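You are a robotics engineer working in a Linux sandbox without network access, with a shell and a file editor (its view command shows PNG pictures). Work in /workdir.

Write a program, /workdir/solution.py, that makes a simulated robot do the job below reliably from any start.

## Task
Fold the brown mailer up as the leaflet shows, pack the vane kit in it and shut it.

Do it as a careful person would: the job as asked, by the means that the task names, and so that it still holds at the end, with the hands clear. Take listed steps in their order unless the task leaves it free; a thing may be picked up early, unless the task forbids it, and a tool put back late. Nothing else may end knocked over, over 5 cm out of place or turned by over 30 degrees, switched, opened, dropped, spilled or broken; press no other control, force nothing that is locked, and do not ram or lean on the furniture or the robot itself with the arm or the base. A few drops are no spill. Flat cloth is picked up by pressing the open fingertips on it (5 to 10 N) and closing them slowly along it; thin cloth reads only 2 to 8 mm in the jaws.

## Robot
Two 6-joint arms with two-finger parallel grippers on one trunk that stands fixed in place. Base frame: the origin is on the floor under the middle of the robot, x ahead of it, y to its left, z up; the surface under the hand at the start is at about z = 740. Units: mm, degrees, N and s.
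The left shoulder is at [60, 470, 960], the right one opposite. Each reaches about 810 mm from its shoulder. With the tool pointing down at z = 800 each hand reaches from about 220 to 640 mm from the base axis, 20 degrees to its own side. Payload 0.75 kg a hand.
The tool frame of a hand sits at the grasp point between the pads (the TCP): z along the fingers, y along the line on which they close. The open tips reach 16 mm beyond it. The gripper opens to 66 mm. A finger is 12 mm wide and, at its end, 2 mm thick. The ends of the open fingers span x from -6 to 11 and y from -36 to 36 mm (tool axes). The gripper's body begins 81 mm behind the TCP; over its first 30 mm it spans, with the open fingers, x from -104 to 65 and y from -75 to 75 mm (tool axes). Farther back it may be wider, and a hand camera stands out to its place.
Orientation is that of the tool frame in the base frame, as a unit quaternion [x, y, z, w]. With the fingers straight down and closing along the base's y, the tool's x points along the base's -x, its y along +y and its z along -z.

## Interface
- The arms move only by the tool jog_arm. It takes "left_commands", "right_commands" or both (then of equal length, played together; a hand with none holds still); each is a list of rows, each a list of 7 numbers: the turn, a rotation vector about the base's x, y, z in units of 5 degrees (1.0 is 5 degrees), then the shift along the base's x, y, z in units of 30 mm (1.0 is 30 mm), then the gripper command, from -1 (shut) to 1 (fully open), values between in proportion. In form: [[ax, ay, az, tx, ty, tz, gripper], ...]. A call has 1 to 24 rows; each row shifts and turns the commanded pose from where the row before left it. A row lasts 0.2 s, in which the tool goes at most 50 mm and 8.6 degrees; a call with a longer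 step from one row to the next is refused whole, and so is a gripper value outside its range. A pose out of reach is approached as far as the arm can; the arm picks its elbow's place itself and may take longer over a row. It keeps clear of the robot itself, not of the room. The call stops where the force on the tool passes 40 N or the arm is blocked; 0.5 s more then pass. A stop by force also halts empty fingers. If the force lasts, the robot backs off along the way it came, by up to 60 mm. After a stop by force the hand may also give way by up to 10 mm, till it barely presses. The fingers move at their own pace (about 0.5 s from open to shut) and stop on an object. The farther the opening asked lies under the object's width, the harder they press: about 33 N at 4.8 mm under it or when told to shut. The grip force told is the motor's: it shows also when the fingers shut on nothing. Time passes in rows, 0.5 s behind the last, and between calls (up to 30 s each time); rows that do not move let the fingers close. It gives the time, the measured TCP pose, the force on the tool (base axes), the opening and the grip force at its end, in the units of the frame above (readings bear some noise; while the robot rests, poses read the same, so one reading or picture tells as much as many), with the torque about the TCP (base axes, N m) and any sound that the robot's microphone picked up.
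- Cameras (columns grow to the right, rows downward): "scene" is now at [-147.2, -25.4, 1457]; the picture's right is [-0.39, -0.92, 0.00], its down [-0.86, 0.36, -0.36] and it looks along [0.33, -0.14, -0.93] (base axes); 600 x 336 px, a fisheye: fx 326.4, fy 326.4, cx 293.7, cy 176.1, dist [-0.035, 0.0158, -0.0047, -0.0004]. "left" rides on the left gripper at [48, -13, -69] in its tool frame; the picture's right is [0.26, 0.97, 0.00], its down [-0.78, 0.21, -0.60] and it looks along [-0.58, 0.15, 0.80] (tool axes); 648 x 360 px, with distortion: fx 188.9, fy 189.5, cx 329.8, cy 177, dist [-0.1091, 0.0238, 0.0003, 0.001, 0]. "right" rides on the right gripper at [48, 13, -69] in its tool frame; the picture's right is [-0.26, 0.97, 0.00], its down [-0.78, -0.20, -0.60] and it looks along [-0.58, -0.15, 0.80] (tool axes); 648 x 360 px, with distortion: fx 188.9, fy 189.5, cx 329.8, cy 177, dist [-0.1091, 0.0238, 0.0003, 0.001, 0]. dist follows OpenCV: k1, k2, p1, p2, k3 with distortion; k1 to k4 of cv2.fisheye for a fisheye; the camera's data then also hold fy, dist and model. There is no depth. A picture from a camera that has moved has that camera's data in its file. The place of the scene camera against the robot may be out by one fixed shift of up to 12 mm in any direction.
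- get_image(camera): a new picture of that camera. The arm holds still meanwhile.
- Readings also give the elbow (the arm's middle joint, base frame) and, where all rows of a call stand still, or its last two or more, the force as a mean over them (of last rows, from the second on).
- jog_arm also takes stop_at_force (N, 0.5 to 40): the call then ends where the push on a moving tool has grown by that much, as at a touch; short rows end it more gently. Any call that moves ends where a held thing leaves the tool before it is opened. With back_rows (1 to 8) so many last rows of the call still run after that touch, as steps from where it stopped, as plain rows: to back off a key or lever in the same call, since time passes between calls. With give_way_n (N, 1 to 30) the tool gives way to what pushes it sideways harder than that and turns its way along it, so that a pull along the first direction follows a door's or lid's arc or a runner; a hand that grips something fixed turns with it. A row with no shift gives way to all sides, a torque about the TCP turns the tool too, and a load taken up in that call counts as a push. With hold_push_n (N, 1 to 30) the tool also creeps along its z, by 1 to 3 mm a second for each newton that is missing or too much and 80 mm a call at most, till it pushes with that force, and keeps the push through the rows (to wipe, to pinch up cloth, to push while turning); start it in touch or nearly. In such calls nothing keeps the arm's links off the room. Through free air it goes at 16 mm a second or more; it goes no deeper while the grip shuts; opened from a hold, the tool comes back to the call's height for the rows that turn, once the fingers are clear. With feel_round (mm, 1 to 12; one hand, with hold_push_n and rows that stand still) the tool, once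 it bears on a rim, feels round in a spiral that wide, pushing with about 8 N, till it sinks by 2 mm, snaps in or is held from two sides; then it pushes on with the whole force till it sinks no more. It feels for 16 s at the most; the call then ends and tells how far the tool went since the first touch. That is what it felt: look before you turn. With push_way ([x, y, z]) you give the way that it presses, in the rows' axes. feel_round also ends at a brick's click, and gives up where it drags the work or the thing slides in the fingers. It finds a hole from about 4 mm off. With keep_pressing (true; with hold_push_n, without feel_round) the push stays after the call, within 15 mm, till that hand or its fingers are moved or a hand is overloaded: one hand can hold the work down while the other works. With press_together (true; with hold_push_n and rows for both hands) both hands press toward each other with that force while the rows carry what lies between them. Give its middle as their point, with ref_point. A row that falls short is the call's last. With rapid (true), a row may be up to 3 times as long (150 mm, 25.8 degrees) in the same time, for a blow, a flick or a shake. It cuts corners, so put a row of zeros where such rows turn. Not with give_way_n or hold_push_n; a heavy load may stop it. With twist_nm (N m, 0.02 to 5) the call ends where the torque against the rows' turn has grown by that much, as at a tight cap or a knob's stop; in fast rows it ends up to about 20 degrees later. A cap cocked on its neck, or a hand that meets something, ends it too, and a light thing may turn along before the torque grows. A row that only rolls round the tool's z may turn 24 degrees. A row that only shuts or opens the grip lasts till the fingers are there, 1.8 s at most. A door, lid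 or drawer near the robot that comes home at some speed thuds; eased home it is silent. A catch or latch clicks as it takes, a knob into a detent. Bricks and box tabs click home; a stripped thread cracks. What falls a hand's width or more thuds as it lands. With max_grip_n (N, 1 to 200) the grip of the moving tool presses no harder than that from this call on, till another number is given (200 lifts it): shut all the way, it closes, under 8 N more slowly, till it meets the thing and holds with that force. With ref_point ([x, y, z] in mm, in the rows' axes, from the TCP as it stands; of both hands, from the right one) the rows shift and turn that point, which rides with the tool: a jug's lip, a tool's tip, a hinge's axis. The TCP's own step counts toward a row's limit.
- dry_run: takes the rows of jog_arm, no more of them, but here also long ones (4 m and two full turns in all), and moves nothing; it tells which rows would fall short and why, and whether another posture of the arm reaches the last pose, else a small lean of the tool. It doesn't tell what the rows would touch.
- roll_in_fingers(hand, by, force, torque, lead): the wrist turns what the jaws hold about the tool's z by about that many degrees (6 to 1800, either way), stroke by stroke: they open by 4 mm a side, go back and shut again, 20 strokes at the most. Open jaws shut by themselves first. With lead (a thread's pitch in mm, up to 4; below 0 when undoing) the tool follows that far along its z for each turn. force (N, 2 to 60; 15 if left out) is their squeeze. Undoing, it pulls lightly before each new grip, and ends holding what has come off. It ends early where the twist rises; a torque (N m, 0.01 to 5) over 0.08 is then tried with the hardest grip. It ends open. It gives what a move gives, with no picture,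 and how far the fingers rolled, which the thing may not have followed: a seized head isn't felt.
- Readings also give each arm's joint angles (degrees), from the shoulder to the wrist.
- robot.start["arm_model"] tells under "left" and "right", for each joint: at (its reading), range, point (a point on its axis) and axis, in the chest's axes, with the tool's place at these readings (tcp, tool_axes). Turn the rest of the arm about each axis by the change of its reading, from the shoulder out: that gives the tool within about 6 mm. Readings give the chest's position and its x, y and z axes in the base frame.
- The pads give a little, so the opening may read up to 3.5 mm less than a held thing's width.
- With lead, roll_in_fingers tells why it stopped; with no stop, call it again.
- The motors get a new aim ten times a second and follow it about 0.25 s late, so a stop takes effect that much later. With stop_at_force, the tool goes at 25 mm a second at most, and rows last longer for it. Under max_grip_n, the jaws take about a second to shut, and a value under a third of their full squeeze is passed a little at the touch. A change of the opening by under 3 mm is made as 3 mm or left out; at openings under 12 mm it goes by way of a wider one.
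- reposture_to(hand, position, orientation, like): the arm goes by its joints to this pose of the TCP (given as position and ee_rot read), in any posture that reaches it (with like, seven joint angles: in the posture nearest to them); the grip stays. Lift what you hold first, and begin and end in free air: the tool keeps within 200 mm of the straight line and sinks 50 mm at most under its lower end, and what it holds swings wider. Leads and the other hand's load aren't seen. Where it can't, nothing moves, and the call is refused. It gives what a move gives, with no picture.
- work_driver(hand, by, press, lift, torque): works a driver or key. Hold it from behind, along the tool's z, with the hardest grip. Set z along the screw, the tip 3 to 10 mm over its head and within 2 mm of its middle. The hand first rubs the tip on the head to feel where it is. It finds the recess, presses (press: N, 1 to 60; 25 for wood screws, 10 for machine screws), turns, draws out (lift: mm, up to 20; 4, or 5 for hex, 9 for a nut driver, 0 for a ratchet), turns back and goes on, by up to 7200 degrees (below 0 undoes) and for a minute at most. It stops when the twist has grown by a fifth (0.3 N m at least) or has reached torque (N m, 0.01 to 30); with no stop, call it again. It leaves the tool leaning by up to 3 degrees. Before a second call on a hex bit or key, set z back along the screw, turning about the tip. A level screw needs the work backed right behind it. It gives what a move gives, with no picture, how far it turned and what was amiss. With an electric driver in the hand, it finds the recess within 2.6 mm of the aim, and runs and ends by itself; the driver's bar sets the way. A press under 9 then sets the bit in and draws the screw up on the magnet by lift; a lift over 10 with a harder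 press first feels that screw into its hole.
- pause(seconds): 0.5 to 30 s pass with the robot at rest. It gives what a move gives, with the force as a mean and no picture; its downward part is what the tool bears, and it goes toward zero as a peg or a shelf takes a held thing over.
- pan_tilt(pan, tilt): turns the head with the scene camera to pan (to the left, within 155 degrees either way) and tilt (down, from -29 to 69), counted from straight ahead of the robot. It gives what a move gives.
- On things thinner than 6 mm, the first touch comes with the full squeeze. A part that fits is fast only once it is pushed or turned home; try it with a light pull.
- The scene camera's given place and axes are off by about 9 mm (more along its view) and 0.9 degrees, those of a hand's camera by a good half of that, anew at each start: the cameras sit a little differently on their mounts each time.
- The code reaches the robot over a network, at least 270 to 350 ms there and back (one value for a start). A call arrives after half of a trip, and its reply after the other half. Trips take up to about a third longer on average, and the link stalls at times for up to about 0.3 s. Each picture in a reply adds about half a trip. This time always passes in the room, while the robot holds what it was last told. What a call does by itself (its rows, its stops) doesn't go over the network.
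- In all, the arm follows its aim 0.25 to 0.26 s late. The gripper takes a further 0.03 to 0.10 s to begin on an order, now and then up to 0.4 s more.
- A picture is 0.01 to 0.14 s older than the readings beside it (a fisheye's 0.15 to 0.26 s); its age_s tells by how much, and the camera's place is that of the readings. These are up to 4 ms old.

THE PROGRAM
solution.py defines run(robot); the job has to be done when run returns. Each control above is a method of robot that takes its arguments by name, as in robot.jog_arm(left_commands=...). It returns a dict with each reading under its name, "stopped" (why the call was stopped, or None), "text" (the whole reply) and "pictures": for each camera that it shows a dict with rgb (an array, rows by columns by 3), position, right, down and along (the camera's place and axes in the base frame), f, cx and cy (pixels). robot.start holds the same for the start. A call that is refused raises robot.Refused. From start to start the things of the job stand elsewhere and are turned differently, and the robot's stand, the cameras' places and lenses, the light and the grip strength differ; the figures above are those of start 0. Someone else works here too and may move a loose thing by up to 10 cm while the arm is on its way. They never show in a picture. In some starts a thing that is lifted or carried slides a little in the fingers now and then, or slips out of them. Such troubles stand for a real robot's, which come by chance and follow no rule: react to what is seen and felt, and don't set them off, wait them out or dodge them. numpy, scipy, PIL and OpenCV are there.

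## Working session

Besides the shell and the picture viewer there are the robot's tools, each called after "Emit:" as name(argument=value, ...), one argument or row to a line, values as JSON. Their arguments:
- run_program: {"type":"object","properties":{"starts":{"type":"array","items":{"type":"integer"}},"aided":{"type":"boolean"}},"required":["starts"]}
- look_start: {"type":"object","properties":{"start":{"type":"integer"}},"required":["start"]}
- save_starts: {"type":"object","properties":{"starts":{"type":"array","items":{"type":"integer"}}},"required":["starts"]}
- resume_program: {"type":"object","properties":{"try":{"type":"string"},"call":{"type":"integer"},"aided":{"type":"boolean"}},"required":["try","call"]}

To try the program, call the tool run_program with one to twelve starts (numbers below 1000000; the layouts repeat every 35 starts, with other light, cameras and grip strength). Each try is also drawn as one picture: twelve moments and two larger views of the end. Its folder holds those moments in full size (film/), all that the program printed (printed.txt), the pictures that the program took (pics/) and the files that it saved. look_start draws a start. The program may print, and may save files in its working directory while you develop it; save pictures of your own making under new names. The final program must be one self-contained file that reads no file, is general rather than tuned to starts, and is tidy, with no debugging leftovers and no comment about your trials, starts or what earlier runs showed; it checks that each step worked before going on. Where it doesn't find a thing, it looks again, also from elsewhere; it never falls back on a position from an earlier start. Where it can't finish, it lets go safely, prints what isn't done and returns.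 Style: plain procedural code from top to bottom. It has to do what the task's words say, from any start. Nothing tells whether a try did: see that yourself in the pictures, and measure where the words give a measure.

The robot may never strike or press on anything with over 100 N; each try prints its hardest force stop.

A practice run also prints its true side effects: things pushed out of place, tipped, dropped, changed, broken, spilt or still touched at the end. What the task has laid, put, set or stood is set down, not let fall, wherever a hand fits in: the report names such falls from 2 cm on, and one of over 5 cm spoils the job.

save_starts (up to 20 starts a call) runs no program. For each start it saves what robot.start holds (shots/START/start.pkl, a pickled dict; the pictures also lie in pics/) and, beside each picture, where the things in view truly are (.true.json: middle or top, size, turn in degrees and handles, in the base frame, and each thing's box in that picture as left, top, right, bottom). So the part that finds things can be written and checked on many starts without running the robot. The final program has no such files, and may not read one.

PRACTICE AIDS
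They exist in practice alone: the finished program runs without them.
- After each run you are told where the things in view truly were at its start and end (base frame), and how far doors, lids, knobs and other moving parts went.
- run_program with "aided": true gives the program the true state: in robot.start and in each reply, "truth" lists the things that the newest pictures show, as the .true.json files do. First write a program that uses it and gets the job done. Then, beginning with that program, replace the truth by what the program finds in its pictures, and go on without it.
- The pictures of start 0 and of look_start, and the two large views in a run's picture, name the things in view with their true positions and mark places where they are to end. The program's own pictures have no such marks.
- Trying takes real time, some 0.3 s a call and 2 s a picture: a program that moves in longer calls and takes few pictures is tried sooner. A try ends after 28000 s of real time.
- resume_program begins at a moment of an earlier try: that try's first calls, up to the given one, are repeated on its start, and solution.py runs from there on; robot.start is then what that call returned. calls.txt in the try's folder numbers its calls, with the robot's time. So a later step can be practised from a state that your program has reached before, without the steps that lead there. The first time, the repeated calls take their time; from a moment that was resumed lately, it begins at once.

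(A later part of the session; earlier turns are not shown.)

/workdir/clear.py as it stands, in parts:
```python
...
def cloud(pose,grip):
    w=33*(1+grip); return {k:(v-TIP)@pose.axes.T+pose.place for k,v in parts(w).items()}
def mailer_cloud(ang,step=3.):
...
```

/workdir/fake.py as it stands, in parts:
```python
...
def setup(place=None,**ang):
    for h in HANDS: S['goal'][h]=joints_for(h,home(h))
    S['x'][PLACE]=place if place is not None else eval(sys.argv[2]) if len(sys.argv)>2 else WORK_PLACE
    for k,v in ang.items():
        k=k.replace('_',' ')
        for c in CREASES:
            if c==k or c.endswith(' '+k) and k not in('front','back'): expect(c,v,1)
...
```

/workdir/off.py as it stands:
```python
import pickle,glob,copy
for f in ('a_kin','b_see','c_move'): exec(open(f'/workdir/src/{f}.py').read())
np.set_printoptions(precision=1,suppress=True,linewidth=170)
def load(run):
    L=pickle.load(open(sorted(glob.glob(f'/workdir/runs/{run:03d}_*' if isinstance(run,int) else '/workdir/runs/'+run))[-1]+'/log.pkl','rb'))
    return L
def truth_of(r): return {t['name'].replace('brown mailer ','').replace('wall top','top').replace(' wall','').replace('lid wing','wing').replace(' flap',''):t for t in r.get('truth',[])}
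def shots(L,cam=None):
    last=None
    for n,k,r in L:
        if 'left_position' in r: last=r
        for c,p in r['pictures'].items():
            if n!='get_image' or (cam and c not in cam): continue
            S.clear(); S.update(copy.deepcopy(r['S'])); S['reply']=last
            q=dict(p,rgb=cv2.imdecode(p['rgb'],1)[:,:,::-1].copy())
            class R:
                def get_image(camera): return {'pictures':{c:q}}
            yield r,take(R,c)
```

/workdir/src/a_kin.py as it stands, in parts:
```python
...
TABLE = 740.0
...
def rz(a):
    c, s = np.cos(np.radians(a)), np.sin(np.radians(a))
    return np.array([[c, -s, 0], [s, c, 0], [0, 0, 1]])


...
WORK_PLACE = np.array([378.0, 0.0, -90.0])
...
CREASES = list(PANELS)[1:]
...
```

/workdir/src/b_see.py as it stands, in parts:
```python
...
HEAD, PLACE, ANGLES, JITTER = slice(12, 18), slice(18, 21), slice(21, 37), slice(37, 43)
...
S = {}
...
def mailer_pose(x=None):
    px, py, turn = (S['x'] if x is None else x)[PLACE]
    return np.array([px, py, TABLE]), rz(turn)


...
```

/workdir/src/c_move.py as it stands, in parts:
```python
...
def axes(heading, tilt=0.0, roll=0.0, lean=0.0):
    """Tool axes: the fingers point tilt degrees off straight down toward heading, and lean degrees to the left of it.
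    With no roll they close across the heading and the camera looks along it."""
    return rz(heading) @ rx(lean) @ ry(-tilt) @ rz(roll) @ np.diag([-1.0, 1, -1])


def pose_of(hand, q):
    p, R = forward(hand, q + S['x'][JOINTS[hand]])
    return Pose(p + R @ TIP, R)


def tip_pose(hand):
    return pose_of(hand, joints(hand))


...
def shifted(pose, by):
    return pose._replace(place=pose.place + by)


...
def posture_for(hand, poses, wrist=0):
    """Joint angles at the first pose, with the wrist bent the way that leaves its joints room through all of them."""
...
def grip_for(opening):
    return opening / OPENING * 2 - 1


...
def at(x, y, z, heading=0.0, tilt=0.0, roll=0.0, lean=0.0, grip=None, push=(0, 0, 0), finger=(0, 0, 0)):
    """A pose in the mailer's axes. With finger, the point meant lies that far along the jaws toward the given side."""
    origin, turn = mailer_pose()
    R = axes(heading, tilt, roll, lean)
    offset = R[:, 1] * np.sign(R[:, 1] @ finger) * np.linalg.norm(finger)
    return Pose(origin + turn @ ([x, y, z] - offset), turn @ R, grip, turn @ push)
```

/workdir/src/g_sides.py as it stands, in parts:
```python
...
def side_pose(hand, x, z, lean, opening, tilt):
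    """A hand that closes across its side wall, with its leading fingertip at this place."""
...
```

```bash
cd /workdir; python3 sm.py 69_44; cat > pr.py <<'E'
import sys
from off import *
for d in sorted(glob.glob(f'/workdir/runs/{int(sys.argv[1]):03d}_*')):
    L=pickle.load(open(d+'/log.pkl','rb')); print(d[-8:]); s=''; T={}
    for n,k,r in L:
        T|=truth_of(r)
        if r.get('where') and r['where'][-1].startswith('pry_edge'):
            S.clear(); S.update(r['S']); S['reply']=r
            p=tip_pose('right'); m=T['brown mailer']; R=rz(m['yaw']); t=R.T@(p.place-[*m['centre'][:2],TABLE]); a=R.T@p.axes[:,1]; a*=np.sign(a[1]); w=r['right_gripper_width']
            s+=f" | y{t[1]-w/2:.1f} z{t[2]:.1f} t{np.degrees(-a[2]):.1f} F{r['right_ft_force'][2]:.0f}"+(f" w{w} g{r['right_gripper_force']:.0f} a{T['front']['now']:.0f}" if w<65 else '')
        elif s: print(r['n'],s); s=''
E
python3 pr.py 69
```

```text
== 069_start44
0 get_ready ->  M349,-3,-144 
89 raise_front [109 the front wall slid off the fingertip] ->  M350,-3,-144 
119 raise_front [133 the front wall slid off the fingertip] ->  M351,-8,-145 
143 raise_front [157 the front wall slid off the fingertip] ->  M351,-9,-146 
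167 raise_front [182 the front wall slid off the fingertip] ->  M352,-11,-147 
192 raise_front -> F88 B38 lfe-12 rfe-12 M377,-6,-90 
246 raise_back -> B86 lbe-10 rbe-8 M380,-3,-91 
272 fold_ears right !288:fold_flap:7:stopped in row 7 (righ [288 stopped in row 7 (right hand): the force on the tool] -> B83 rfe1 rbe92 M386,3,-90 
296 fold_ears right -> rfe92 M389,2,-89 s0.65
312 fold_ears left -> lfe92 lbe92 M396,1,-91 s0.68
336 roll_side left [367 the left side wall has sprung open] -> lo51 lt49 li63 lbe87 M376,3,-89 
367 roll_side left [390 the left side wall has sprung open] ->  M377,5,-88 
390 roll_side left [414 the left side wall has sprung open] ->  M379,5,-88 
414 roll_side left [437 the left side wall has sprung open] ->  M380,4,-88 
437 end None
_start36
111  | y-103.9 z1.6 t-6.8 F6 | y-102.5 z2.6 t2.9 F15 | y-102.0 z-0.8 t-2.7 F20 | y-98.3 z-0.6 t-2.9 F23 w60.8 g12 a0 | y-88.5 z8.1 t15.1 F18 w51.6 g0 a0
135  | y-105.1 z2.2 t-6.7 F9 | y-103.8 z3.3 t3.1 F17 | y-103.3 z0.1 t-2.8 F19 | y-98.8 z0.0 t-3.0 F22 w59.2 g9 a0 | y-91.0 z9.0 t15.0 F17 w51.8 g0 a0
170  | y-103.4 z3.2 t-7.1 F17 | y-103.6 z3.6 t2.5 F19 | y-103.1 z0.8 t-2.3 F21 | y-98.7 z0.6 t-2.7 F23 w61.0 g8 a0 | y-91.0 z9.6 t14.9 F18 w54.1 g0 a1
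195  | y-104.8 z3.2 t-6.6 F12 w64.3 g0 a0 | y-102.1 z3.9 t2.7 F18 | y-101.5 z0.7 t-2.7 F22 w64.7 g0 a0 | y-99.4 z0.5 t-2.7 F24 w61.0 g9 a0 | y-91.3 z9.8 t15.2 F17 w53.1 g0 a0
219  | y-106.3 z3.0 t-6.5 F10 w64.7 g0 a0 | y-104.3 z3.9 t2.9 F17 w64.9 g0 a0 | y-103.7 z0.8 t-2.5 F21 w64.8 g0 a0 | y-99.5 z0.9 t-2.7 F23 w60.0 g11 a0 | y-90.7 z9.6 t14.8 F18 w52.4 g0 a0
244  | y-106.7 z3.2 t-6.5 F11 | y-104.0 z4.4 t2.9 F18 | y-104.0 z0.9 t-2.7 F26 | y-99.3 z0.8 t-2.8 F23 w60.0 g9 a0 | y-90.8 z9.9 t15.0 F16 w52.0 g0 a0
268  | y-106.7 z3.2 t-6.6 F13 w64.3 g0 a0 | y-103.5 z4.2 t2.7 F20 | y-103.3 z0.9 t-2.6 F24 | y-98.9 z0.8 t-2.8 F27 w61.2 g9 a0 | y-91.6 z10.1 t15.1 F17 w54.1 g0 a0
293  | y-107.1 z3.1 t-6.7 F13 | y-104.5 z3.9 t2.6 F17 | y-103.8 z0.7 t-2.8 F26 w64.9 g0 a0 | y-98.7 z0.7 t-2.9 F24 w59.0 g8 a0 | y-94.8 z9.9 t15.1 F18 w53.6 g0 a1
317  | y-107.0 z3.3 t-6.5 F10 w64.8 g0 a0 | y-102.6 z3.7 t2.4 F17 | y-102.6 z0.8 t-2.2 F20 | y-99.5 z0.9 t-2.5 F23 w61.6 g8 a0 | y-89.7 z9.6 t14.7 F18 w52.2 g0 a0
341  | y-105.9 z3.5 t-6.7 F9 w64.7 g0 a0 | y-103.5 z4.1 t2.4 F19 | y-103.1 z1.0 t-2.7 F23 w64.5 g0 a0 | y-99.2 z1.1 t-2.8 F25 w60.0 g10 a0 | y-89.8 z10.1 t14.9 F18 w51.5 g0 a1
_start44
110  | y-108.6 z3.1 t-6.7 F8 | y-106.9 z3.2 t2.7 F18 | y-107.1 z0.7 t-2.0 F22 | y-103.2 z0.3 t-2.3 F26 w61.8 g9 a0 | y-92.4 z8.9 t14.7 F19 w52.0 g0 a0
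134  | y-112.2 z3.5 t-6.6 F10 w64.4 g0 a-0 | y-110.3 z4.2 t2.8 F17 w64.6 g0 a0 | y-110.5 z1.1 t-2.4 F22 w64.6 g0 a0 | y-103.3 z1.0 t-2.6 F25 w58.0 g8 a0 | y-97.1 z9.9 t15.1 F16 w52.0 g0 a0
158  | y-110.6 z4.2 t-6.9 F13 w64.8 g0 a0 | y-109.6 z4.4 t2.6 F16 | y-109.5 z1.7 t-1.7 F22 | y-104.0 z1.4 t-2.1 F25 w60.8 g9 a0 | y-94.2 z10.1 t14.8 F19 w52.0 g0 a0
183  | y-110.2 z3.7 t-6.7 F12 | y-108.8 z4.5 t2.8 F19 | y-108.6 z1.3 t-2.7 F24 w64.6 g0 a0 | y-104.2 z1.3 t-2.7 F24 w58.0 g10 a0 | y-97.1 z10.2 t15.3 F17 w52.8 g0 a0
215  | y-109.7 z3.9 t-7.0 F11 | y-108.5 z4.4 t2.6 F18 | y-108.1 z1.2 t-2.6 F22 | y-104.6 z1.2 t-2.7 F28 w61.6 g10 a0 | y-101.8 z11.1 t15.2 F16 w60.4 g9 a22
_start47
100  | y-101.6 z-1.5 t-6.8 F4 | y-101.5 z4.2 t3.1 F16 | y-101.6 z-1.7 t-6.7 F22 | y-96.1 z-1.4 t-6.9 F27 w60.4 g10 a0 | y-87.8 z9.4 t14.8 F19 w52.4 g0 a0
126  | y-102.2 z-1.5 t-7.0 F3 w64.8 g0 a0 | y-101.6 z4.2 t2.9 F19 w64.4 g0 a0 | y-103.0 z-2.0 t-7.6 F24 | y-95.5 z-1.7 t-8.0 F28 w58.3 g9 a0 | y-90.2 z9.7 t15.1 F17 w53.2 g0 a0
160  | y-100.0 z-1.5 t-7.1 F4 | y-100.7 z4.1 t2.7 F18 | y-100.1 z-1.2 t-6.4 F23 | y-95.7 z-1.3 t-6.9 F23 w61.9 g10 a0 | y-85.2 z9.1 t14.6 F15 w52.1 g0 a0
184  | y-102.6 z-1.1 t-6.9 F3 w64.8 g0 a0 | y-102.7 z4.1 t2.8 F19 | y-102.6 z-1.5 t-7.0 F22 | y-96.8 z-1.3 t-7.7 F25 w58.9 g9 a0 | y-88.6 z9.5 t14.7 F17 w51.9 g0 a1
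209  | y-99.4 z-1.4 t-7.3 F6 w64.8 g0 a0 | y-100.3 z4.1 t2.7 F15 | y-100.1 z-1.4 t-6.8 F23 | y-96.5 z-1.5 t-7.5 F24 w61.0 g8 a0 | y-88.0 z9.5 t14.8 F16 w53.2 g0 a0
233  | y-101.8 z-1.1 t-7.1 F2 w64.8 g0 a0 | y-102.1 z4.4 t3.0 F16 w64.8 g0 a0 | y-102.1 z-1.3 t-7.0 F25 | y-96.7 z-1.2 t-7.2 F29 w59.5 g8 a0 | y-89.0 z9.6 t14.8 F18 w52.4 g0 a0
257  | y-101.1 z-1.3 t-7.1 F9 | y-102.0 z4.3 t2.6 F17 w64.8 g0 a0 | y-101.9 z-0.9 t-6.6 F23 | y-96.0 z-1.0 t-7.0 F28 w59.5 g10 a0 | y-88.5 z9.2 t14.5 F17 w52.2 g0 a0
281  | y-101.4 z-1.1 t-7.1 F6 | y-101.2 z4.2 t2.7 F18 | y-101.1 z-1.4 t-7.0 F20 | y-96.1 z-1.3 t-7.4 F24 w60.0 g8 a0 | y-88.2 z9.3 t14.8 F19 w52.4 g0 a0
314  | y-101.9 z-1.0 t-7.1 F5 | y-101.8 z4.3 t2.6 F19 | y-101.8 z-1.2 t-6.5 F23 | y-96.5 z-1.1 t-7.1 F25 w60.4 g8 a0 | y-89.5 z9.3 t14.9 F20 w54.0 g0 a1
339  | y-101.4 z-1.2 t-7.0 F7 | y-100.9 z4.1 t3.0 F18 | y-101.2 z-1.0 t-6.8 F23 | y-96.0 z-1.1 t-7.3 F26 w60.2 g9 a0 | y-88.6 z9.2 t14.9 F19 w53.2 g0 a1
```

```bash
cd /workdir && for d in runs/069_*; do echo $d; stat -c '%y %n' $d/solution.py $d/log.pkl $d/film.png $(ls $d/pics/* | head -1) $(ls $d/pics/* | tail -1)| cut -c12-19,36-; ls $d/pics | wc -l; done; nproc; free -g | head -2; for r in 055_start9 054_start3 054_start12 054_start20 050_start9; do stat -c '%y %n' runs/$r/solution.py runs/$r/log.pkl | cut -c12-19,36-; tail -1 runs/$r/calls.txt; done; cat runs/054_start12/printed.txt | cut -c1-170 | head -30;  cat runs/054_start3/printed.txt | cut -c1-170 | head -30; cat runs/054_start20/printed.txt | cut -c1-170 | head -30
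```

```text
runs/069_start36
03:21:50 runs/069_start36/solution.py
03:40:07 runs/069_start36/log.pkl
00:00:00 runs/069_start36/film.png
00:00:00 runs/069_start36/pics/000_left.json
00:00:00 runs/069_start36/pics/374_right.png
144
runs/069_start44
03:21:49 runs/069_start44/solution.py
03:48:51 runs/069_start44/log.pkl
00:00:00 runs/069_start44/film.png
00:00:00 runs/069_start44/pics/000_left.json
00:00:00 runs/069_start44/pics/483_scene.png
170
runs/069_start47
03:21:51 runs/069_start47/solution.py
03:39:20 runs/069_start47/log.pkl
00:00:00 runs/069_start47/film.png
00:00:00 runs/069_start47/pics/000_left.json
00:00:00 runs/069_start47/pics/372_right.png
144
2
               total        used        free      shared  buff/cache   available
Mem:               3           0           3           0           0           3
01:20:07 runs/055_start9/solution.py
01:29:52 runs/055_start9/log.pkl
280 561.5 s get_image
00:57:10 runs/054_start3/solution.py
01:17:51 runs/054_start3/log.pkl
377 803.4 s jog_arm
00:57:09 runs/054_start12/solution.py
00:58:56 runs/054_start12/log.pkl
47 86.4 s jog_arm
00:57:10 runs/054_start20/solution.py
01:10:48 runs/054_start20/log.pkl
297 567.5 s jog_arm
00:17:53 runs/050_start9/solution.py
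00:21:40 runs/050_start9/log.pkl
183 361.6 s get_image
[43] off [-43.3 -79.8 -37.8]  M386,85,-106,0
TROUBLE right hand out of reach, approached as far as the arm can: row 16 (row 16: the arm would meet the robot's body; short by 4.0 mm and 0.0 degrees)
[44] off [  72.3   43.8 -174.3]  M278,-43,29,0
[52] off [  13.2    3.  -175.8]  M338,-3,31,0
[60] off [  12.    13.7 -142.2]  M339,-15,-3,0
[70] off [  31.7    1.8 -115. ]  M319,-2,-30,0
[79] off [  7.4   9.3 -72.9]  M344,-10,-72,0
[88] off [ 60.1 -14.5 -47.7]  M292,14,-97,0
[96] off [ 23.8  13.6 -12.8]  M326,-15,-132,0
[105] off [12.3  9.3 -5.3]  M339,-10,-140,0
[116] off [ 8.2  6.4 -3.9]  M342,-7,-141,0
[125] off [ 0.3  3.  -0.6]  M350,-3,-144,0
[151] ready [ 354.6   -3.  -144.3]  M350,-3,-144,0
G10 d0.6 dr0 f0=0.3 lv-3.0 65.3/0.3/-3.2 T-0.59 F25 | 55.8/0.2/-2.9 g7.7 | 55.8/0.4/-2.7 | 55.8/3.0/-0.2 | 55.4/7.1/3.5
G7.5 d-0.6 dr4 f0=0.2 lv-1.4 66.0/0.2/-1.9 T0.75 F21 | 63.9/0.0/-2.3 g8.8 | 63.6/0.8/-1.7 | 62.9/3.3/0.5 | 62.9/7.8/4.2
G5 d0.6 dr4 f0=0.3 lv-2.8 65.6/0.3/-2.9 T-0.54 F25 | 61.2/0.3/-2.9 g4.4 | 61.2/0.4/-2.9 | 60.9/2.8/-0.6 | 60.5/7.7/3.7
G10 d-0.6 dr0 f0=0.1 lv-1.5 66.0/0.1/-1.8 T0.77 F23 | 63.2/0.0/-2.3 g8.5 | 63.2/0.4/-2.0 | 63.2/3.7/0.7 | 62.9/8.8/5.0
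G10 d0.6 dr4 f0=0.2 lv-2.8 65.3/0.2/-3.1 T-0.64 F24 | 61.9/0.1/-3.2 g8.4 | 61.9/0.2/-3.0 | 61.2/2.9/-0.7 | 61.2/7.4/3.1
G7.5 d0 dr0 f0=0.4 lv-2.4 66.0/0.4/-3.0 T0.26 F26 | 62.2/0.5/-3.0 g8.4 | 62.2/0.9/-2.7 | 61.9/4.2/0.2 | 61.9/8.2/3.5
G5 d-0.6 dr4 f0=0.2 lv-1.6 66.0/0.2/-2.2 T0.72 F22 | 63.6/0.0/-2.6 g5.2 | 63.6/0.5/-2.2 | 63.2/3.4/0.3 | 63.2/8.3/4.4
G10 d0 dr0 f0=0.3 lv-2.4 66.0/0.3/-3.2 T0.29 F23 | 61.5/0.3/-3.2 g9.3 | 61.5/0.6/-2.9 | 61.5/4.0/0.1 | 61.2/8.5/3.9
G5 d-0.6 dr0 f0=0.2 lv-1.6 66.0/0.3/-2.3 T0.78 F22 | 62.6/0.2/-2.5 g6.4 | 62.6/1.0/-1.9 | 62.2/4.0/0.7 | 62.2/8.4/4.4
[257] off [-16.8  -1.6  -1.6]  M366,4,-143,0
[268] off [-0.9 -0.  -3.2]  M350,1,-142,0
G5 d0 dr0 f0=-0.0 lv-2.5 66.0/0.1/-3.1 T0.64 F24 | 64.6/0.1/-3.2 g6.1 | 64.6/0.4/-3.0 | 64.6/3.5/-0.4 | 64.3/8.6/3.7
G5 d0.6 dr0 f0=-0.0 lv-2.9 66.0/0.1/-3.1 T0.39 F26 | 62.9/0.1/-3.2 g6.5 | 62.9/0.2/-3.1 | 62.9/3.3/-0.6 | 62.6/8.3/3.5
G7.5 d0.6 dr0 f0=0.3 lv-2.9 66.0/0.3/-3.2 T-0.07 F24 | 61.9/0.3/-3.4 g8.1 | 61.9/0.6/-3.1 | 61.9/3.5/-0.6 | 61.5/7.9/3.3
G7.5 d0 dr4 f0=0.2 lv-2.5 66.0/0.2/-2.9 T0.75 F23 | 60.9/0.2/-3.4 g8.5 | 60.9/0.7/-2.9 | 60.2/3.5/-0.5 | 60.2/7.9/3.3
G7.5 d-0.6 dr0 f0=0.2 lv-1.7 66.0/0.2/-2.3 T0.71 F24 | 61.9/0.2/-2.5 g5.5 | 61.9/0.6/-2.3 | 61.9/3.4/0.2 | 61.5/8.2/4.2
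G10 d-0.6 dr4 f0=0.1 lv-2.0 65.6/0.2/-2.4 T0.73 F22 | 61.9/0.2/-2.6 g9.0 | 61.5/0.5/-2.2 | 61.5/3.1/-0.1 | 61.5/7.6/3.8
G5 d0 dr4 f0=0.3 lv-2.5 66.0/0.3/-3.0 T0.76 F22 | 61.9/0.3/-3.3 g5.0 | 61.9/0.5/-3.2 | 61.9/3.6/-0.5 | 61.5/8.4/3.6
G7.5 d0.6 dr4 f0=0.3 lv-3.0 66.0/0.3/-3.3 T-0.06 F22 | 61.2/0.2/-3.5 g5.8 | 61.2/0.2/-3.4 | 60.9/3.3/-0.7 | 60.5/8.0/3.2
[45] off [ -43.7 -134.   -10.1]  M398,128,-135,0
[54] off [-25.9 -74.5 -15.1]  M381,74,-130,0
[62] off [-4.2 -4.8 -1.6]  M358,0,-144,0
[88] ready [ 357.     6.1 -143.6]  M358,0,-144,0
G10 d0.6 dr4 f0=0.3 lv-3.1 64.8/0.3/-3.3 T-0.69 F23 | 53.0/0.2/-2.8 g0.9 | 52.8/0.2/-2.6 | 51.4/0.2/-0.7 | 51.0/0.3/3.3
G7.5 d0 dr4 f0=0.3 lv-2.3 65.1/0.3/-2.4 T-0.62 F24 | 59.4/0.3/-2.5 g6.5 | 59.2/0.4/-2.4 | 59.2/3.3/0.2 | 59.0/7.8/4.2
G5 d-0.6 dr4 f0=0.2 lv-1.9 65.9/0.2/-2.2 T-0.36 F22 | 63.5/0.2/-2.2 g3.5 | 61.6/0.6/-1.9 | 61.1/3.4/0.5 | 61.0/8.1/4.5
G10 d0.6 dr0 f0=0.4 lv-3.2 64.8/0.4/-3.3 T-0.80 F26 | 53.9/0.4/-2.8 g1.7 | 53.8/0.4/-2.7 | 52.5/0.3/-0.2 | 52.2/0.3/3.6
G7.5 d0 dr0 f0=0.3 lv-2.3 65.3/0.3/-2.5 T-0.76 F24 | 60.2/0.3/-2.5 g6.7 | 60.0/0.5/-2.4 | 59.8/3.3/0.2 | 59.8/8.1/4.2
G7.5 d-0.6 dr0 f0=0.0 lv-1.6 65.9/0.1/-2.0 T0.63 F23 | 62.1/0.1/-2.3 g5.8 | 62.1/0.9/-1.6 | 61.8/4.1/1.1 | 61.6/8.5/4.7
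G7.5 d0.6 dr0 f0=0.1 lv-2.6 65.0/0.1/-2.7 T-0.83 F22 | 59.5/0.0/-2.6 g6.7 | 59.4/0.4/-2.3 | 59.4/3.3/0.3 | 59.2/7.7/4.2
G7.5 d0.6 dr4 f0=0.2 lv-2.9 65.4/0.2/-2.7 T-0.77 F23 | 58.1/0.2/-2.7 g6.5 | 57.9/0.2/-2.6 | 57.0/2.5/-0.4 | 56.8/6.5/3.2
G10 d0 dr0 f0=0.4 lv-2.3 65.9/0.4/-2.5 T-0.45 F24 | 60.5/0.4/-2.7 g8.4 | 60.5/0.5/-2.5 | 60.3/4.1/0.7 | 60.2/8.0/3.9
G10 d-0.6 dr4 f0=0.0 lv-1.8 65.9/0.1/-2.3 T0.68 F22 | 63.2/0.0/-2.4 g8.2 | 63.0/0.5/-2.2 | 63.0/3.6/0.5 | 62.9/8.5/4.5
G5 d0 dr4 f0=0.1 lv-2.3 65.3/0.1/-2.5 T-0.74 F24 | 60.0/0.1/-2.7 g3.0 | 59.8/0.3/-2.4 | 59.8/3.3/0.1 | 59.5/7.8/4.1
G5 d0 dr0 f0=0.2 lv-2.4 65.3/0.2/-2.6 T-0.69 F21 | 59.8/0.2/-2.7 g3.6 | 59.8/0.2/-2.6 | 59.7/3.4/0.3 | 59.5/7.6/4.1
G10 d-0.6 dr0 f0=0.2 lv-1.8 65.9/0.2/-2.4 T0.36 F27 | 61.8/0.2/-2.4 g7.8 | 61.8/0.8/-2.0 | 61.6/4.0/0.7 | 61.4/8.7/4.5
G5 d-0.6 dr0 f0=0.0 lv-1.9 65.9/0.1/-2.5 T0.03 F23 | 62.2/0.2/-2.5 g4.1 | 60.5/0.7/-1.9 | 60.3/3.9/0.8 | 60.2/8.3/4.7
G5 d0.6 dr4 f0=0.2 lv-2.7 65.0/0.2/-2.9 T-0.76 F25 | 57.8/0.2/-2.8 g6.4 | 57.6/0.2/-2.7 | 57.0/2.6/-0.5 | 56.8/7.2/3.8
G10 d0 dr4 f0=0.4 lv-2.4 65.0/0.4/-2.7 T-0.66 F24 | 60.2/0.4/-2.7 g8.1 | 59.5/0.6/-2.3 | 59.0/3.1/-0.2 | 59.0/7.5/3.7
G7.5 d-0.6 dr4 f0=0.2 lv-2.0 65.9/0.2/-2.4 T-0.18 F27 | 61.6/0.1/-2.6 g6.0 | 61.6/0.3/-2.5 | 61.4/3.5/0.2 | 61.3/8.0/4.0
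G5 d0.6 dr0 f0=0.2 lv-3.0 65.1/0.2/-3.0 T-0.83 F27 | 57.3/0.2/-2.8 g4.2 | 55.4/0.2/-2.9 | 54.9/3.0/-0.2 | 54.7/7.0/3.6
```

```bash
cd /workdir && for r in 045 046 047 050; do echo "== $r"; cut -c1-150 runs/${r}_start9/printed.txt | head -24; done; python3 - <<'E'
from off import *
for run in ('069_start47','069_start36'):
    L=load(run)
    for r,pic in shots(L,['right']):
        if r['where'][-2:][0].startswith('catch_front'):
            cv2.imwrite(f'v/{run}.png',pic['rgb'][:,:,::-1]); break
cv2.imwrite('v/m.png',np.hstack([cv2.imread(f'v/{r}.png') for r in ('069_start47','069_start36')]))
E
```

```text
== 045
[94] level -2.2 [740.9 743.7]  M376,1,-100,0 tip[ 54.9 -78.    2. ] lag[-0.1 -0.5  0.5] F[3.0, 4.0, 15.9]
[95] shut 59.8 6.5  M374,1,-100,0 tip[ 55.3 -77.7   2. ] lag[ 0.3 -0.2  0.6] F[3.3, 4.0, 13.6]
[96] shut 59.5 6.4  M374,1,-100,0 tip[ 55.2 -77.8   2.4] lag[ 0.2 -0.3  0.7] F[-0.2, -0.8, 11.4]
[97] up 52.8 0.0 front=0 back=-0 M374,1,-100,0 tip[ 54.8 -73.3  11.5] lag[-0.2  2.9  0.1] F[-2.1, -4.3, 21.2]
[106] level -2.6 [740.7 743.7]  M376,2,-100,0 tip[ 55.  -77.7   2.2] lag[-0.  -0.3  1. ] F[3.4, 5.1, 13.6]
[107] shut 57.0 7.8  M373,2,-100,0 tip[ 55.4 -80.    2.2] lag[ 0.4 -2.5  1. ] F[0.7, 4.4, 11.0]
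[108] shut 57.0 7.8  M372,2,-100,0 tip[ 55.5 -79.9   2.4] lag[ 0.5 -2.4  0.8] F[-1.0, 0.7, 9.3]
[109] up 56.3 5.4 front=21 back=-0 M373,2,-100,0 tip[ 55.  -78.1  12.3] lag[-0.  -1.9  0.8] F[-3.5, -4.9, 21.0]
[112] round front=22 back=0 M375,1,-101,0 tip[-59.7 -87.9  15.3] lag[ 0.3  0.9 -0.2] F[1.5, -0.6, 2.2]
[113] shut 15.4 front=21 back=0 M374,1,-101,0 tip[-59.1 -88.2  16. ] lag[0.9 3.  5. ] F[-0.4, 3.6, 8.7]
[116] off front=23 back=0 M376,1,-100,0 tip[ 54.9 -58.2  86.9] lag[-0.1  0.4 -2.6] F[-0.1, 0.8, -2.7]
[117] shut 2.4 front=59 back=0 M374,1,-100,0 tip[-57.8 -74.5  36.4] lag[ 2.2 -3.2 -0.3] F[-2.3, 0.9, 1.1]
[120] held front=60 back=0 M376,2,-100,0 tip[54.7 72.1  7.4] lag[-0.3  2.1  2.7] F[-7.5, -8.1, 18.0]
[122] up front=38 back=79 M420,-5,-100,79 tip[-62.   53.5 139.2] lag[-2.  -1.5 -2.3] F[-4.6, 5.7, 6.2]
[128] down front=60 back=4 M376,1,-100,0 tip[-59.6 -71.1  36.3] lag[ 0.4  0.2 -0.4] F[0.9, -1.6, 4.4]
[129] upright 2.4 front=88 back=16 M377,0,-99,0 tip[-58.7 -54.1  40.5] lag[ 1.3 -1.6 -0.9] F[-3.6, 1.4, 12.1]
[130] 2.4 front=104 back=16 M377,0,-99,0 tip[-59.  -42.1  39.6] lag[1.  0.3 0.4] F[-2.8, 3.6, 14.7]
[131] 2.4 front=123 back=16 M377,0,-99,0 tip[-59.5 -30.1  34.7] lag[0.5 1.6 0.2] F[0.1, 0.2, 18.2]
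[132] 15.0 front=106 back=17 M386,-2,-105,0 tip[-64.4 -34.2  14.6] lag[ -4.4  -9.4 -15.4] F[-6.5, 6.0, 11.2]
[133] 22.0 front=94 back=18 M395,-6,-106,0 tip[-62.6 -26.8  15.9] lag[ -2.6  -8.9 -10.4] F[-0.8, -1.0, 9.8]
[134] 32.5 front=91 back=18 M397,-8,-107,0 tip[-60.  -17.3  17.2] lag[ 0.  -7.3 -5.1] F[-1.4, 0.4, 12.6]
[135] 41.3 front=90 back=18 M398,-8,-107,0 tip[-58.7 -10.3  17.5] lag[ 1.3 -6.8 -1.7] F[-1.2, 1.1, 15.1]
[136] insist [ -0.7   1.1 -10.6] front=90 back=18 M398,-8,-107,0 tip[-58.5  -9.9  17.4] lag[ 1.5 -6.5 -1.7] F[-2.8, 1.0, 13.5]
[137] insist [-1.4  2.2 -9.1] front=89 back=18 M398,-8,-107,0 tip[-58.6 -10.1  17.4] lag[ 1.4 -6.7 -1.7] F[-2.0, -2.0, 12.3]
== 046
pry55 -90 0 min cx (346, "uld meet the robot's body")
pry25 -90 0 min cx (346, "uld meet the robot's body")
pry55 -110 0 min cx (358, "uld meet the robot's body")
pry25 -110 0 min cx (352, "uld meet the robot's body")
pry55 -125 0 min cx (358, "uld meet the robot's body")
pry25 -125 0 min cx (340, "uld meet the robot's body")
pry55 -140 0 min cx (340, "uld meet the robot's body")
pry25 -140 0 min cx (322, "uld meet the robot's body")
pry0 -110 0 min cx (352, "uld meet the robot's body")
pry0 -110 -80 min cx (352, "uld meet the robot's body")
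take60 -100 0 min cx (328, "uld meet the robot's body")
take11 -100 0 min cx (352, "uld meet the robot's body")
take60 -110 0 min cx (298, "uld meet the robot's body")
take11 -110 0 min cx (322, "uld meet the robot's body")
take60 -125 0 min cx <268
take11 -125 0 min cx <268
== 047
[89] off [-24.1  -0.1 -44.9]  M376,0,-100,0
[97] off [ 3.1  5.1 -9.4]  M348,-6,-135,0
[105] off [-0.4  2.7 -1.2]  M352,-3,-143,0
g8 P15 d0 lv-2.0 F28.4 |61.2 6.1 0.1 |60.9 9.7 8.8 |60.2 7.0 19.5
(13, 22, 0) stopped in row 1 (right hand): the force on the tool passed its limit at 40 N (the readings are from after the stop); the commanded pose i
g13 P22 d0.5 lv-2.8 F36.5 |57.0 12.8 3.2 |56.0 8.3 11.5 |55.6 7.4 22.4
(13, 22, -0.5) stopped in row 1 (right hand): the force on the tool passed its limit at 42 N (the readings are from after the stop); the commanded pos
(18, 28, 0) stopped in row 8 (right hand): the force on the tool passed its limit at 42 N (the readings are from after the stop); the commanded pose i
g13 P16 d0 lv-2.2 F24.1 |60.9 12.1 7.5 |60.5 11.3 16.1 |55.3 3.8 20.7
g8 P15 d0.5 lv-2.8 F24.1 |58.8 7.7 7.3 |58.1 4.7 15.8 |57.0 7.0 27.3
g13 P22 d0 lv-2.3 F36.0 |59.8 12.9 9.4 |59.5 11.4 18.2 |55.3 5.5 28.1
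g8 P22 d0 lv-2.3 F35.2 |63.3 6.2 11.4 |59.8 9.3 19.9 |58.8 6.0 31.9
g18 P22 d0 lv-2.2 F35.7 |58.4 19.2 12.7 |56.0 10.5 22.1 |54.9 8.1 33.2
== 050
[124] cal [ 0.2 -0.4  0.8 -0.2 -1.6 -3.5 -1.8  0.1 -0.3  3.6  1.8  0.3] [ 352.9   -2.7 -144.2]  M352,-3,-143,0
[136] level -2.2 [739.8 742.6]  M352,-3,-143,0 tip[ 55.4 -76.9   1. ] lag[ 0.4  0.6 -0.5] F[-1.0, -4.9, 21.6]
[137] shut 61.2 9.3  M351,-2,-143,0 tip[ 55.5 -76.9   0.9] lag[ 0.5  0.5 -0.6] F[0.2, 1.0, 26.1]
[138] shut 61.2 8.7  M351,-2,-143,0 tip[ 55.6 -76.9   1. ] lag[ 0.6  0.6 -0.8] F[3.8, 6.3, 16.2]
[139] up 59.8 9.2 front=22 back=-0 M351,-2,-143,0 tip[ 55.  -75.   11.7] lag[0.  1.2 0.2] F[3.6, 6.0, 17.1]
0.84688995215311 [ 350.8    2.5 -143.3] 17.140229254933914
[143] round front=7 back=-0 M351,-3,-143,0 tip[-61.9 -88.2  17.3] lag[-1.9  0.  -0.1] F[-3.2, 1.3, 1.0]
[144] shut 0.0 front=5 back=0 M352,-10,-148,0 tip[-61.9 -90.1  12.7] lag[-1.9  1.1  1.7] F[-1.9, 1.7, 2.2]
[147] off front=5 back=0 M353,-12,-147,0 tip[ 56.6 -51.8  83. ] lag[ 0.6 -0.1 -6.4] F[0.1, 0.7, -2.2]
[148] shut 0.0 front=6 back=0 M353,-12,-147,0 tip[-59.6 -76.2  26.1] lag[  0.4  -4.9 -10.6] F[-1.3, 1.5, -2.4]
0.08832807570977919
[152] carried [ 327.  -10. -113.] front=6 back=0 M353,-12,-147,0 tip[-59.9 -70.4  36.1] lag[ 0.1  0.9 -0.5] F[1.6, -2.3, -3.8]
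[155] held front=6 back=0 M354,-11,-147,0 tip[52.6 69.9  6.6] lag[-2.4 -0.1  1.9] F[-5.5, -5.9, 17.4]
[157] up front=6 back=0 M354,-10,-147,0 tip[-62.3  54.1 134.4] lag[-2.3 -0.9 -7.1] F[-3.3, 1.9, 0.8]
[163] down front=6 back=0 M354,-12,-147,0 tip[-59.2 -71.5  34.9] lag[ 0.8 -0.2 -1.7] F[1.4, -0.5, 1.1]
0.11396011396011396
[165] carried [378.   0. -90.] 42.0 front=6 back=0 M354,-12,-147,0 tip[-59.5 -72.   37. ] lag[ 0.5 -0.7  0.3] F[-0.8, 2.8, 1.8]
[166] upright 0.0 front=6 back=0 M354,-12,-147,0 tip[-64.1 -56.   30.3] lag[ -4.1  -3.5 -11.1] F[-3.3, 1.0, 2.4]
[167] 0.0 front=5 back=-0 M354,-12,-147,5 tip[-66.2 -45.3   8.7] lag[ -6.2  -7.3 -17.7] F[-2.5, 2.4, 3.8]
[168] 0.0 23.4 front=5 back=-0 M354,-12,-147,5 tip[-64.9 -41.    8.4] lag[ -4.9  -7.6 -15.1] F[-2.9, 2.3, 8.7]
[169] 0.0 24.0 front=5 back=-0 M354,-12,-147,5 tip[-62.7 -36.6   7.9] lag[ -2.7  -7.9 -12. ] F[-5.7, 3.6, 15.2]
[170] 0.0 24.2 front=5 back=-0 M354,-12,-147,5 tip[-61.1 -33.9   8. ] lag[-1.1 -9.3 -7.9] F[-9.8, 5.1, 22.1]
[171] insist [-3.2  5.7 -8.4] 0.0 front=5 back=-0 M354,-12,-147,5 tip[-61.1 -33.9   8. ] lag[-1.1 -9.3 -7.9] F[-3.7, -1.2, 15.5]
[172] insist [-6.4 11.5 -1.1] 0.0 front=5 back=-0 M354,-12,-147,5 tip[-63.4 -33.1   8. ] lag[-3.4 -8.4 -8. ] F[0.7, -3.0, 8.3]
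```

View /workdir/v/m.png

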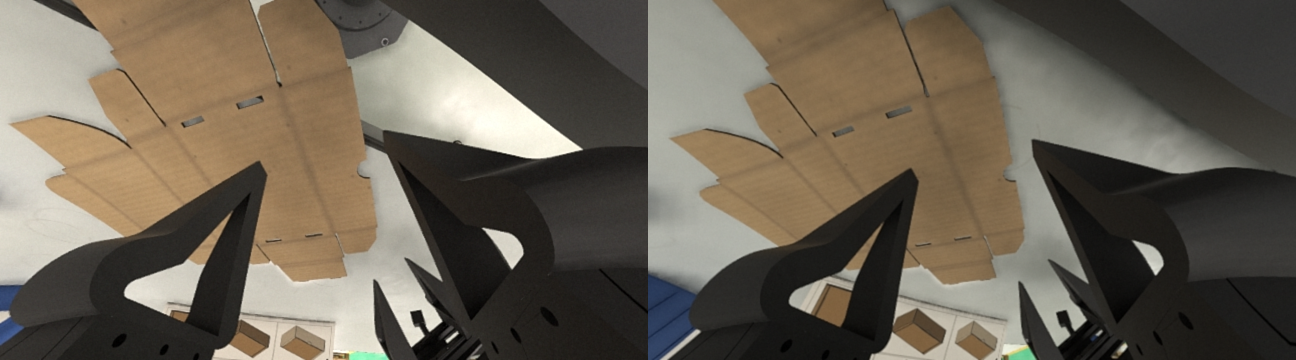

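```bash
cd /workdir && python3 sm.py 69_44 278 290 F,B,rfe,rbe | cut -c1-190; python3 sm.py 69_44 340 384 lo,lt,li,lfe,lbe,B | grep -v "go_home\|swing" | cut -c1-190
```

```text
== 069_start44
278 fold_ears:3 hold:9 F90 B84 rfe-12 rbe-8 M380,-2,-90 l[-35 -53 30] lag[1 0 0] F[-1 -2 9] w1.8 
279 fold_flap:4 travel:13 F90 B84 rbe-8 M380,-2,-90 r[146 102 67] lag[1 -1 0] F[2 -6 1] w39.6 
280 fold_flap:5 look:3 F90 B84 rbe-8 M380,-2,-90 right est[384.5 -0.9 -90.7] F90 B85 rfe-0 rbe-0 0.81
281 fold_ears:6 fold_flap:7 F90 B84 rbe-8 M380,-2,-90 r[112 86 14] lag[1 0 0] F[4 -5 2] w39.6 
282 fold_ears:6 fold_flap:8 F90 B84 rfe-12 rbe99 M380,-2,-90 r[89 45 18] lag[2 0 -4] F[0 3 -3] w39.6 
283 fold_ears:6 fold_flap:10 F91 B87 rfe-12 rbe172 M382,0,-89/1 r[71 55 25] lag[4 3 0] F[8 -3 3] w4.2 
284 fold_ears:6 fold_flap:14 F90 B83 rfe-12 rbe92 M382,0,-89 r[107 45 34] lag[-1 0 -3] F[-3 4 -4] w40.4 
285 fold_ears:6 fold_flap:15 F90 B83 rfe-12 rbe92 M382,0,-89 r[136 46 55] lag[-1 1 -1] F[-2 3 -4] w40.4 
286 fold_flap:4 travel:13 F90 B83 rfe-12 M382,0,-89 r[156 -85 72] lag[-1 2 3] F[0 4 -4] w40.4 
287 fold_flap:5 look:3 F90 B83 rfe-12 M382,0,-89 right est[385.8 -2. -89.1] F89 B85 rfe-0 rbe93 0.76
288 fold_ears:6 fold_flap:7 F91 B83 rfe8 rbe92 M386,3,-90 r[132 -66 31] lag[11 21 17] F[1 2 5] w40.4 TROUBLE stopped in row 7 (right hand): the force on the tool passed its limit at 40 N (th
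289 draw_back:11 F91 B83 rfe7 rbe92 M386,3,-90/1 l[-40 -48 30] lag[-3 6 1] F[-2 0 -1] w21.8 
290 draw_back:11 F88 B83 rfe1 rbe92 M386,3,-90 r[131 -69 32] lag[0 -3 1] F[0 1 -4] w60.2 
== 069_start44
340 hold:4 travel:13 B82 lfe92 lbe92 M396,1,-91 r[84 -58 88] lag[2 -2 -1] F[2 -3 1] w39.8 
341 hold:5 look:3 B82 lfe92 lbe92 M396,1,-91 right est[398.1 -1.5 -91.1] B85 lo-0 lt-0 li-0 lfe96 lbe92 0.91
342 roll_side:7 hold:6 B82 lo0 lfe92 lbe92 M396,1,-91 r[37 -54 29] lag[1 -1 0] F[3 -1 2] w29.8 
343 roll_side:7 hold:8 B82 lo0 lfe92 lbe92 M396,1,-90 r[36 -53 29] lag[0 0 -1] F[3 -2 2] w1.8 
344 roll_side:7 hold:9 B82 lo0 lfe92 lbe92 M395,1,-90 r[36 -53 28] lag[0 0 -1] F[-1 -2 8] w1.8 
345 hold:13 carry:4 B82 lo0 lfe92 lbe92 M376,2,-89 r[37 -71 28] lag[1 1 -1] F[-4 4 4] w1.8 
346 travel:11 reposture:3 B82 lo0 lfe92 lbe92 M375,1,-89 
347 raise_side:3 travel:13 B82 lo0 lt-0 li0 lfe92 M375,1,-89 l[-232 -17 60] lag[3 -17 -10] F[0 1 2] w0.0 
348 raise_side:4 look:3 B82 lo0 lt-0 li0 lfe92 M375,1,-89 left est[378.9 -1.5 -89.6] B84 lo1 lt-1 li-0 lfe96 lbe92 0.88
349 roll_side:9 raise_side:6 B82 lo0 lt-0 li0 lfe92 M375,-1,-89/10 l[-234 -12 7] lag[1 -12 -6] F[-1 -2 3] w0.0 r[41 -53 37] lag[1 0 -1] F[-1 1 0] w1.8 
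350 roll_side:9 raise_side:8 B82 lo0 lt-0 li0 lfe92 lbe92 M375,-1,-89/10 l[-186 -11 5] lag[-2 -11 -8] F[-2 -2 2] w0.0 
351 roll_side:9 raise_side:9 B82 lo0 lt-0 li0 lfe92 lbe92 M375,-1,-89/10 l[-184 -8 10] lag[0 -11 -10] F[0 3 -3] w0.0 
352 roll_side:9 raise_side:10 B82 lo29 lt11 li10 lfe92 lbe92 M375,0,-89 l[-168 -2 46] lag[-3 -8 -10] F[1 3 -3] w0.0 r[36 -54 28] lag[2 0 -1] F[7 -4 12] w1.8 
353 roll_side:9 raise_side:11 B82 lo91 lt83 li27 lfe95 lbe93 M376,0,-90 l[-77 10 39] lag[-6 -3 3] F[-3 0 5] w50.4 
354 roll_side:9 raise_side:11 B84 lo90 lt90 li50 lfe92 lbe91 M376,0,-90 l[-79 8 25] lag[-7 -5 -10] F[-1 0 4] w47.6 
355 roll_side:13 B84 lo89 lt92 li70 lfe89 lbe89 M375,1,-90 l[-80 7 20] lag[0 -6 -4] F[0 -2 8] w24.6 
356 roll_side:14 B84 lo90 lt69 li111 lfe90 lbe90 M376,2,-90 l[-86 7 21] lag[-1 -5 -4] F[7 2 2] w8.2 
357 roll_side:17 B84 lo90 lt69 li111 lfe90 lbe90 M376,2,-89 l[-86 7 21] lag[-1 -6 -4] F[6 3 1] w8.6 
358 roll_side:18 B84 lo90 lt70 li110 lfe90 lbe90 M375,3,-89 l[-86 7 20] lag[-1 -6 -5] F[9 2 13] w8.6 
359 roll_side:19 B84 lo90 lt70 li108 lfe90 lbe90 M375,3,-89 l[-92 9 19] lag[-7 -3 -6] F[1 1 -1] w26.4 
360 roll_side:20 B83 lo51 lt49 li63 lfe89 lbe87 M374,5,-88 l[-96 8 70] lag[-10 -4 -15] F[-1 1 -2] w26.4 
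361 roll_side:21 let_go:1 B83 lo51 lt49 li63 lfe89 lbe87 M376,3,-89 r[35 -51 29] lag[-1 2 -1] F[-1 1 1] w25.8 
362 roll_side:21 let_go:2 B83 lo51 lt49 li63 lfe89 lbe87 M376,3,-89 r[70 -53 69] lag[0 0 -3] F[-3 3 -3] w25.8 
365 travel:11 reposture:3 B83 li63 lfe89 M376,3,-89 
367 roll_side:22 survey:6 lo51 lt49 li63 lfe89 lbe87 M376,3,-89 scene est[377. 2.3 -89.1] B84 lo51 lt53 li55 lfe96 lbe92 0.78 0.94 TROUBLE the left side wall has sprung open >roll_side ('lef
368 roll_side:3 survey:6 lo51 lt49 li63 lfe89 lbe87 M376,3,-89 scene est[377.5 2.4 -89.1] B84 lo51 lt53 li55 lfe96 lbe92 0.94 0.94
369 hold:4 travel:13 B83 li63 lfe89 lbe87 M376,3,-89 r[83 -57 89] lag[1 -1 1] F[3 -1 2] w39.8 
370 hold:5 look:3 B83 li63 lfe89 lbe87 M376,3,-89 right est[378.5 1.3 -89.4] B84 lo51 lt56 li58 lfe96 lbe92 0.89
371 roll_side:7 hold:6 B83 lo51 li63 lfe89 lbe87 M376,3,-89 r[37 -54 29] lag[1 -1 0] F[3 -2 2] w29.8 
372 roll_side:7 hold:8 B82 lo51 li63 lfe89 lbe87 M376,3,-89 r[36 -54 29] lag[0 0 0] F[3 -2 3] w1.8 
373 roll_side:7 hold:9 B82 lo51 li63 lfe89 lbe87 M376,3,-89 r[36 -53 29] lag[0 0 0] F[2 -4 12] w1.8 
374 travel:11 reposture:3 B82 lo51 li63 lfe89 lbe87 M376,4,-89 
375 retake_side:3 travel:13 B82 lo51 lt49 li63 lfe89 lbe87 M377,4,-89 l[-172 10 83] lag[1 -2 -4] F[-2 -2 1] w66.0 
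376 retake_side:4 look:3 B82 lo51 lt49 li63 lfe89 lbe87 M377,4,-89 left est[381.4 0.2 -89.3] B84 lo51 lt56 li58 lfe96 lbe92 0.87
377 roll_side:11 retake_side:5 B82 lo84 lt55 li77 lfe89 lbe88 M377,4,-89 l[-72 12 31] lag[0 0 -4] F[-3 -1 2] w44.8 
378 roll_side:13 B83 lo88 lt71 li92 lfe90 lbe89 M377,3,-89 l[-80 11 19] lag[0 -2 -5] F[-3 -1 2] w24.4 
379 roll_side:14 B83 lo90 lt68 li112 lfe90 lbe90 M377,4,-88 l[-86 9 19] lag[-1 -4 -6] F[8 3 -4] w8.0 
380 roll_side:17 B83 lo90 lt68 li112 lfe90 lbe90 M377,4,-88 l[-87 9 19] lag[-1 -4 -6] F[7 2 -6] w8.4 
381 roll_side:18 B83 lo90 lt68 li112 lfe90 lbe90 M377,4,-88 l[-87 9 19] lag[-1 -4 -6] F[8 3 6] w8.6 
382 roll_side:19 B83 lo89 lt69 li101 lfe89 lbe89 M377,5,-88 l[-88 10 19] lag[-3 -3 -6] F[4 1 -2] w26.4 
383 roll_side:20 B83 lo52 lt50 li66 lfe89 lbe88 M377,5,-88 l[-87 13 82] lag[-1 0 -3] F[-1 0 -3] w26.4 
384 roll_side:21 let_go:1 B83 lo52 lt50 li66 lfe89 lbe88 M377,5,-88 r[36 -50 29] lag[0 2 0] F[1 -3 1] w25.8 
```

```bash
cd /workdir && python3 - <<'E'
from off import *
L=load('069_start44')
for n,k,r in L:
    if r.get('n')==288: print(r['text'][:520]); print(r['left_position'], r['S']['aim']['left'][0])
    if r.get('n') in (287,292,296,312,336,347,367,400): print(r['n'],r['S']['trail']['left'].round(1).tolist())
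E
cat > f3.py <<'E'
import itertools
def main(robot):
    setup(WORK_PLACE,front=90,back=86,front_ear=90,back_ear=90,outer=90,top=80,inner=100)
    M=mailer_cloud(dict(zip(CREASES,S['x'][ANGLES])),5.)
    TM=cKDTree(np.concatenate([v for n,v in M.items() if n!='base']))
    for ta,ya in ((38,12.7),(48,10),(28,0)):
        A=side_pose('left',80.5,25,0,9.5,ta); A=shifted(A,mailer_pose()[1]@[0,ya-ta/3,0])
        TA=cKDTree(np.concatenate(list(cloud(A,grip_for(9)).values()))); res=[]
        for y,hd,tl,ro,op in itertools.product((25,36),range(130,231,10),range(20,71,10),range(-180,180,15),(0,)):
            p=at(-83.5,y,57,hd,tl,ro,0,grip=grip_for(op)); C=cloud(p,p.grip)
            v=np.concatenate([x[::4] for k,x in C.items() if k!='tip'])
            dm=TM.query(v,distance_upper_bound=30)[0].min()
            if dm<5: continue
            da=TA.query(np.r_[v,C['tip'][::2]],distance_upper_bound=40)[0].min()
            if da<8: continue
            q=posture_for('right',[p]); ok=np.linalg.norm(pose_of('right',q).place-p.place)<1 and abs(q[3])<165 and abs(q[5])<165 and 12<abs(q[4])<115 and q[1]<66
            if ok: res.append((round(min(da,dm+8)),round(da) if da<99 else 40,round(min(dm,30)),y,hd,tl,ro,op,q.round().astype(int).tolist()))
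        show(ta); [show(r) for r in sorted(res)[::-1][:7]]
E
time python3 fake.py f3.py
```

```text
287 [[0.1, 2.0, 0.4, 0.5, 0.2, 0.3], [-0.1, 0.3, -0.1, -0.1, -0.2, -0.4]]
time_s: 627.2
left_position: [331.8, 41.9, 786.2]
left_ee_rot: [0.698, 0.636, -0.235, 0.231]
left_ft_force: [-1.5, 3.7, 4.5]
left_torque: [0.09, 0.12, -0.06]
left_gripper_width: 1.8
left_gripper_force: 32.2
left_joint angles: [47.5, 34.7, 0.0, 105.4, 69.3, 28.4, -107.6]
left_elbow: [209.0, 307.9, 1173.0]
right_position: [306.2, -143.7, 776.9]
right_ee_rot: [0.678, -0.636, -0.251, -0.271]
right_ft_force: [2.2, -1.4, 5.4]
right_torque: [-0.07, -0.21, -0.12]
right_gripper_width: 40.4
right_gripper_force: 0.6
right_joi
[331.8, 41.9, 786.2] [325.6  41.1 779.9]
292 [[0.1, 2.0, 0.3, 0.5, 0.2, -0.1], [0.2, 0.3, -0.1, 0.1, -0.1, -0.4]]
296 [[0.1, 1.4, 0.0, 0.5, 0.2, -0.2], [0.5, 0.3, -0.5, -0.1, 0.1, -0.4]]
312 [[0.7, 1.5, 0.3, 0.3, 0.2, -0.4], [0.1, -1.4, -0.5, -0.2, 0.5, -0.5]]
336 [[0.9, 0.6, -0.3, 0.4, 0.7, -1.4], [0.3, -1.2, -0.9, 0.1, 0.4, -1.6]]
347 [[0.4, 1.0, -0.4, 0.4, 0.7, -1.0], [0.4, -1.2, -1.4, 0.2, 0.8, -1.6]]
367 [[0.4, 1.8, 0.7, 0.1, 0.3, -0.7], [-0.0, -0.7, -0.3, 0.5, 0.4, -0.6]]
400 [[0.2, 2.1, 0.7, -0.0, 0.2, -0.4], [-0.1, -0.2, -0.1, 0.1, -0.1, -0.1]]
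38
48
28
real	0m11.119s
user	0m11.281s
sys	0m0.024s
```

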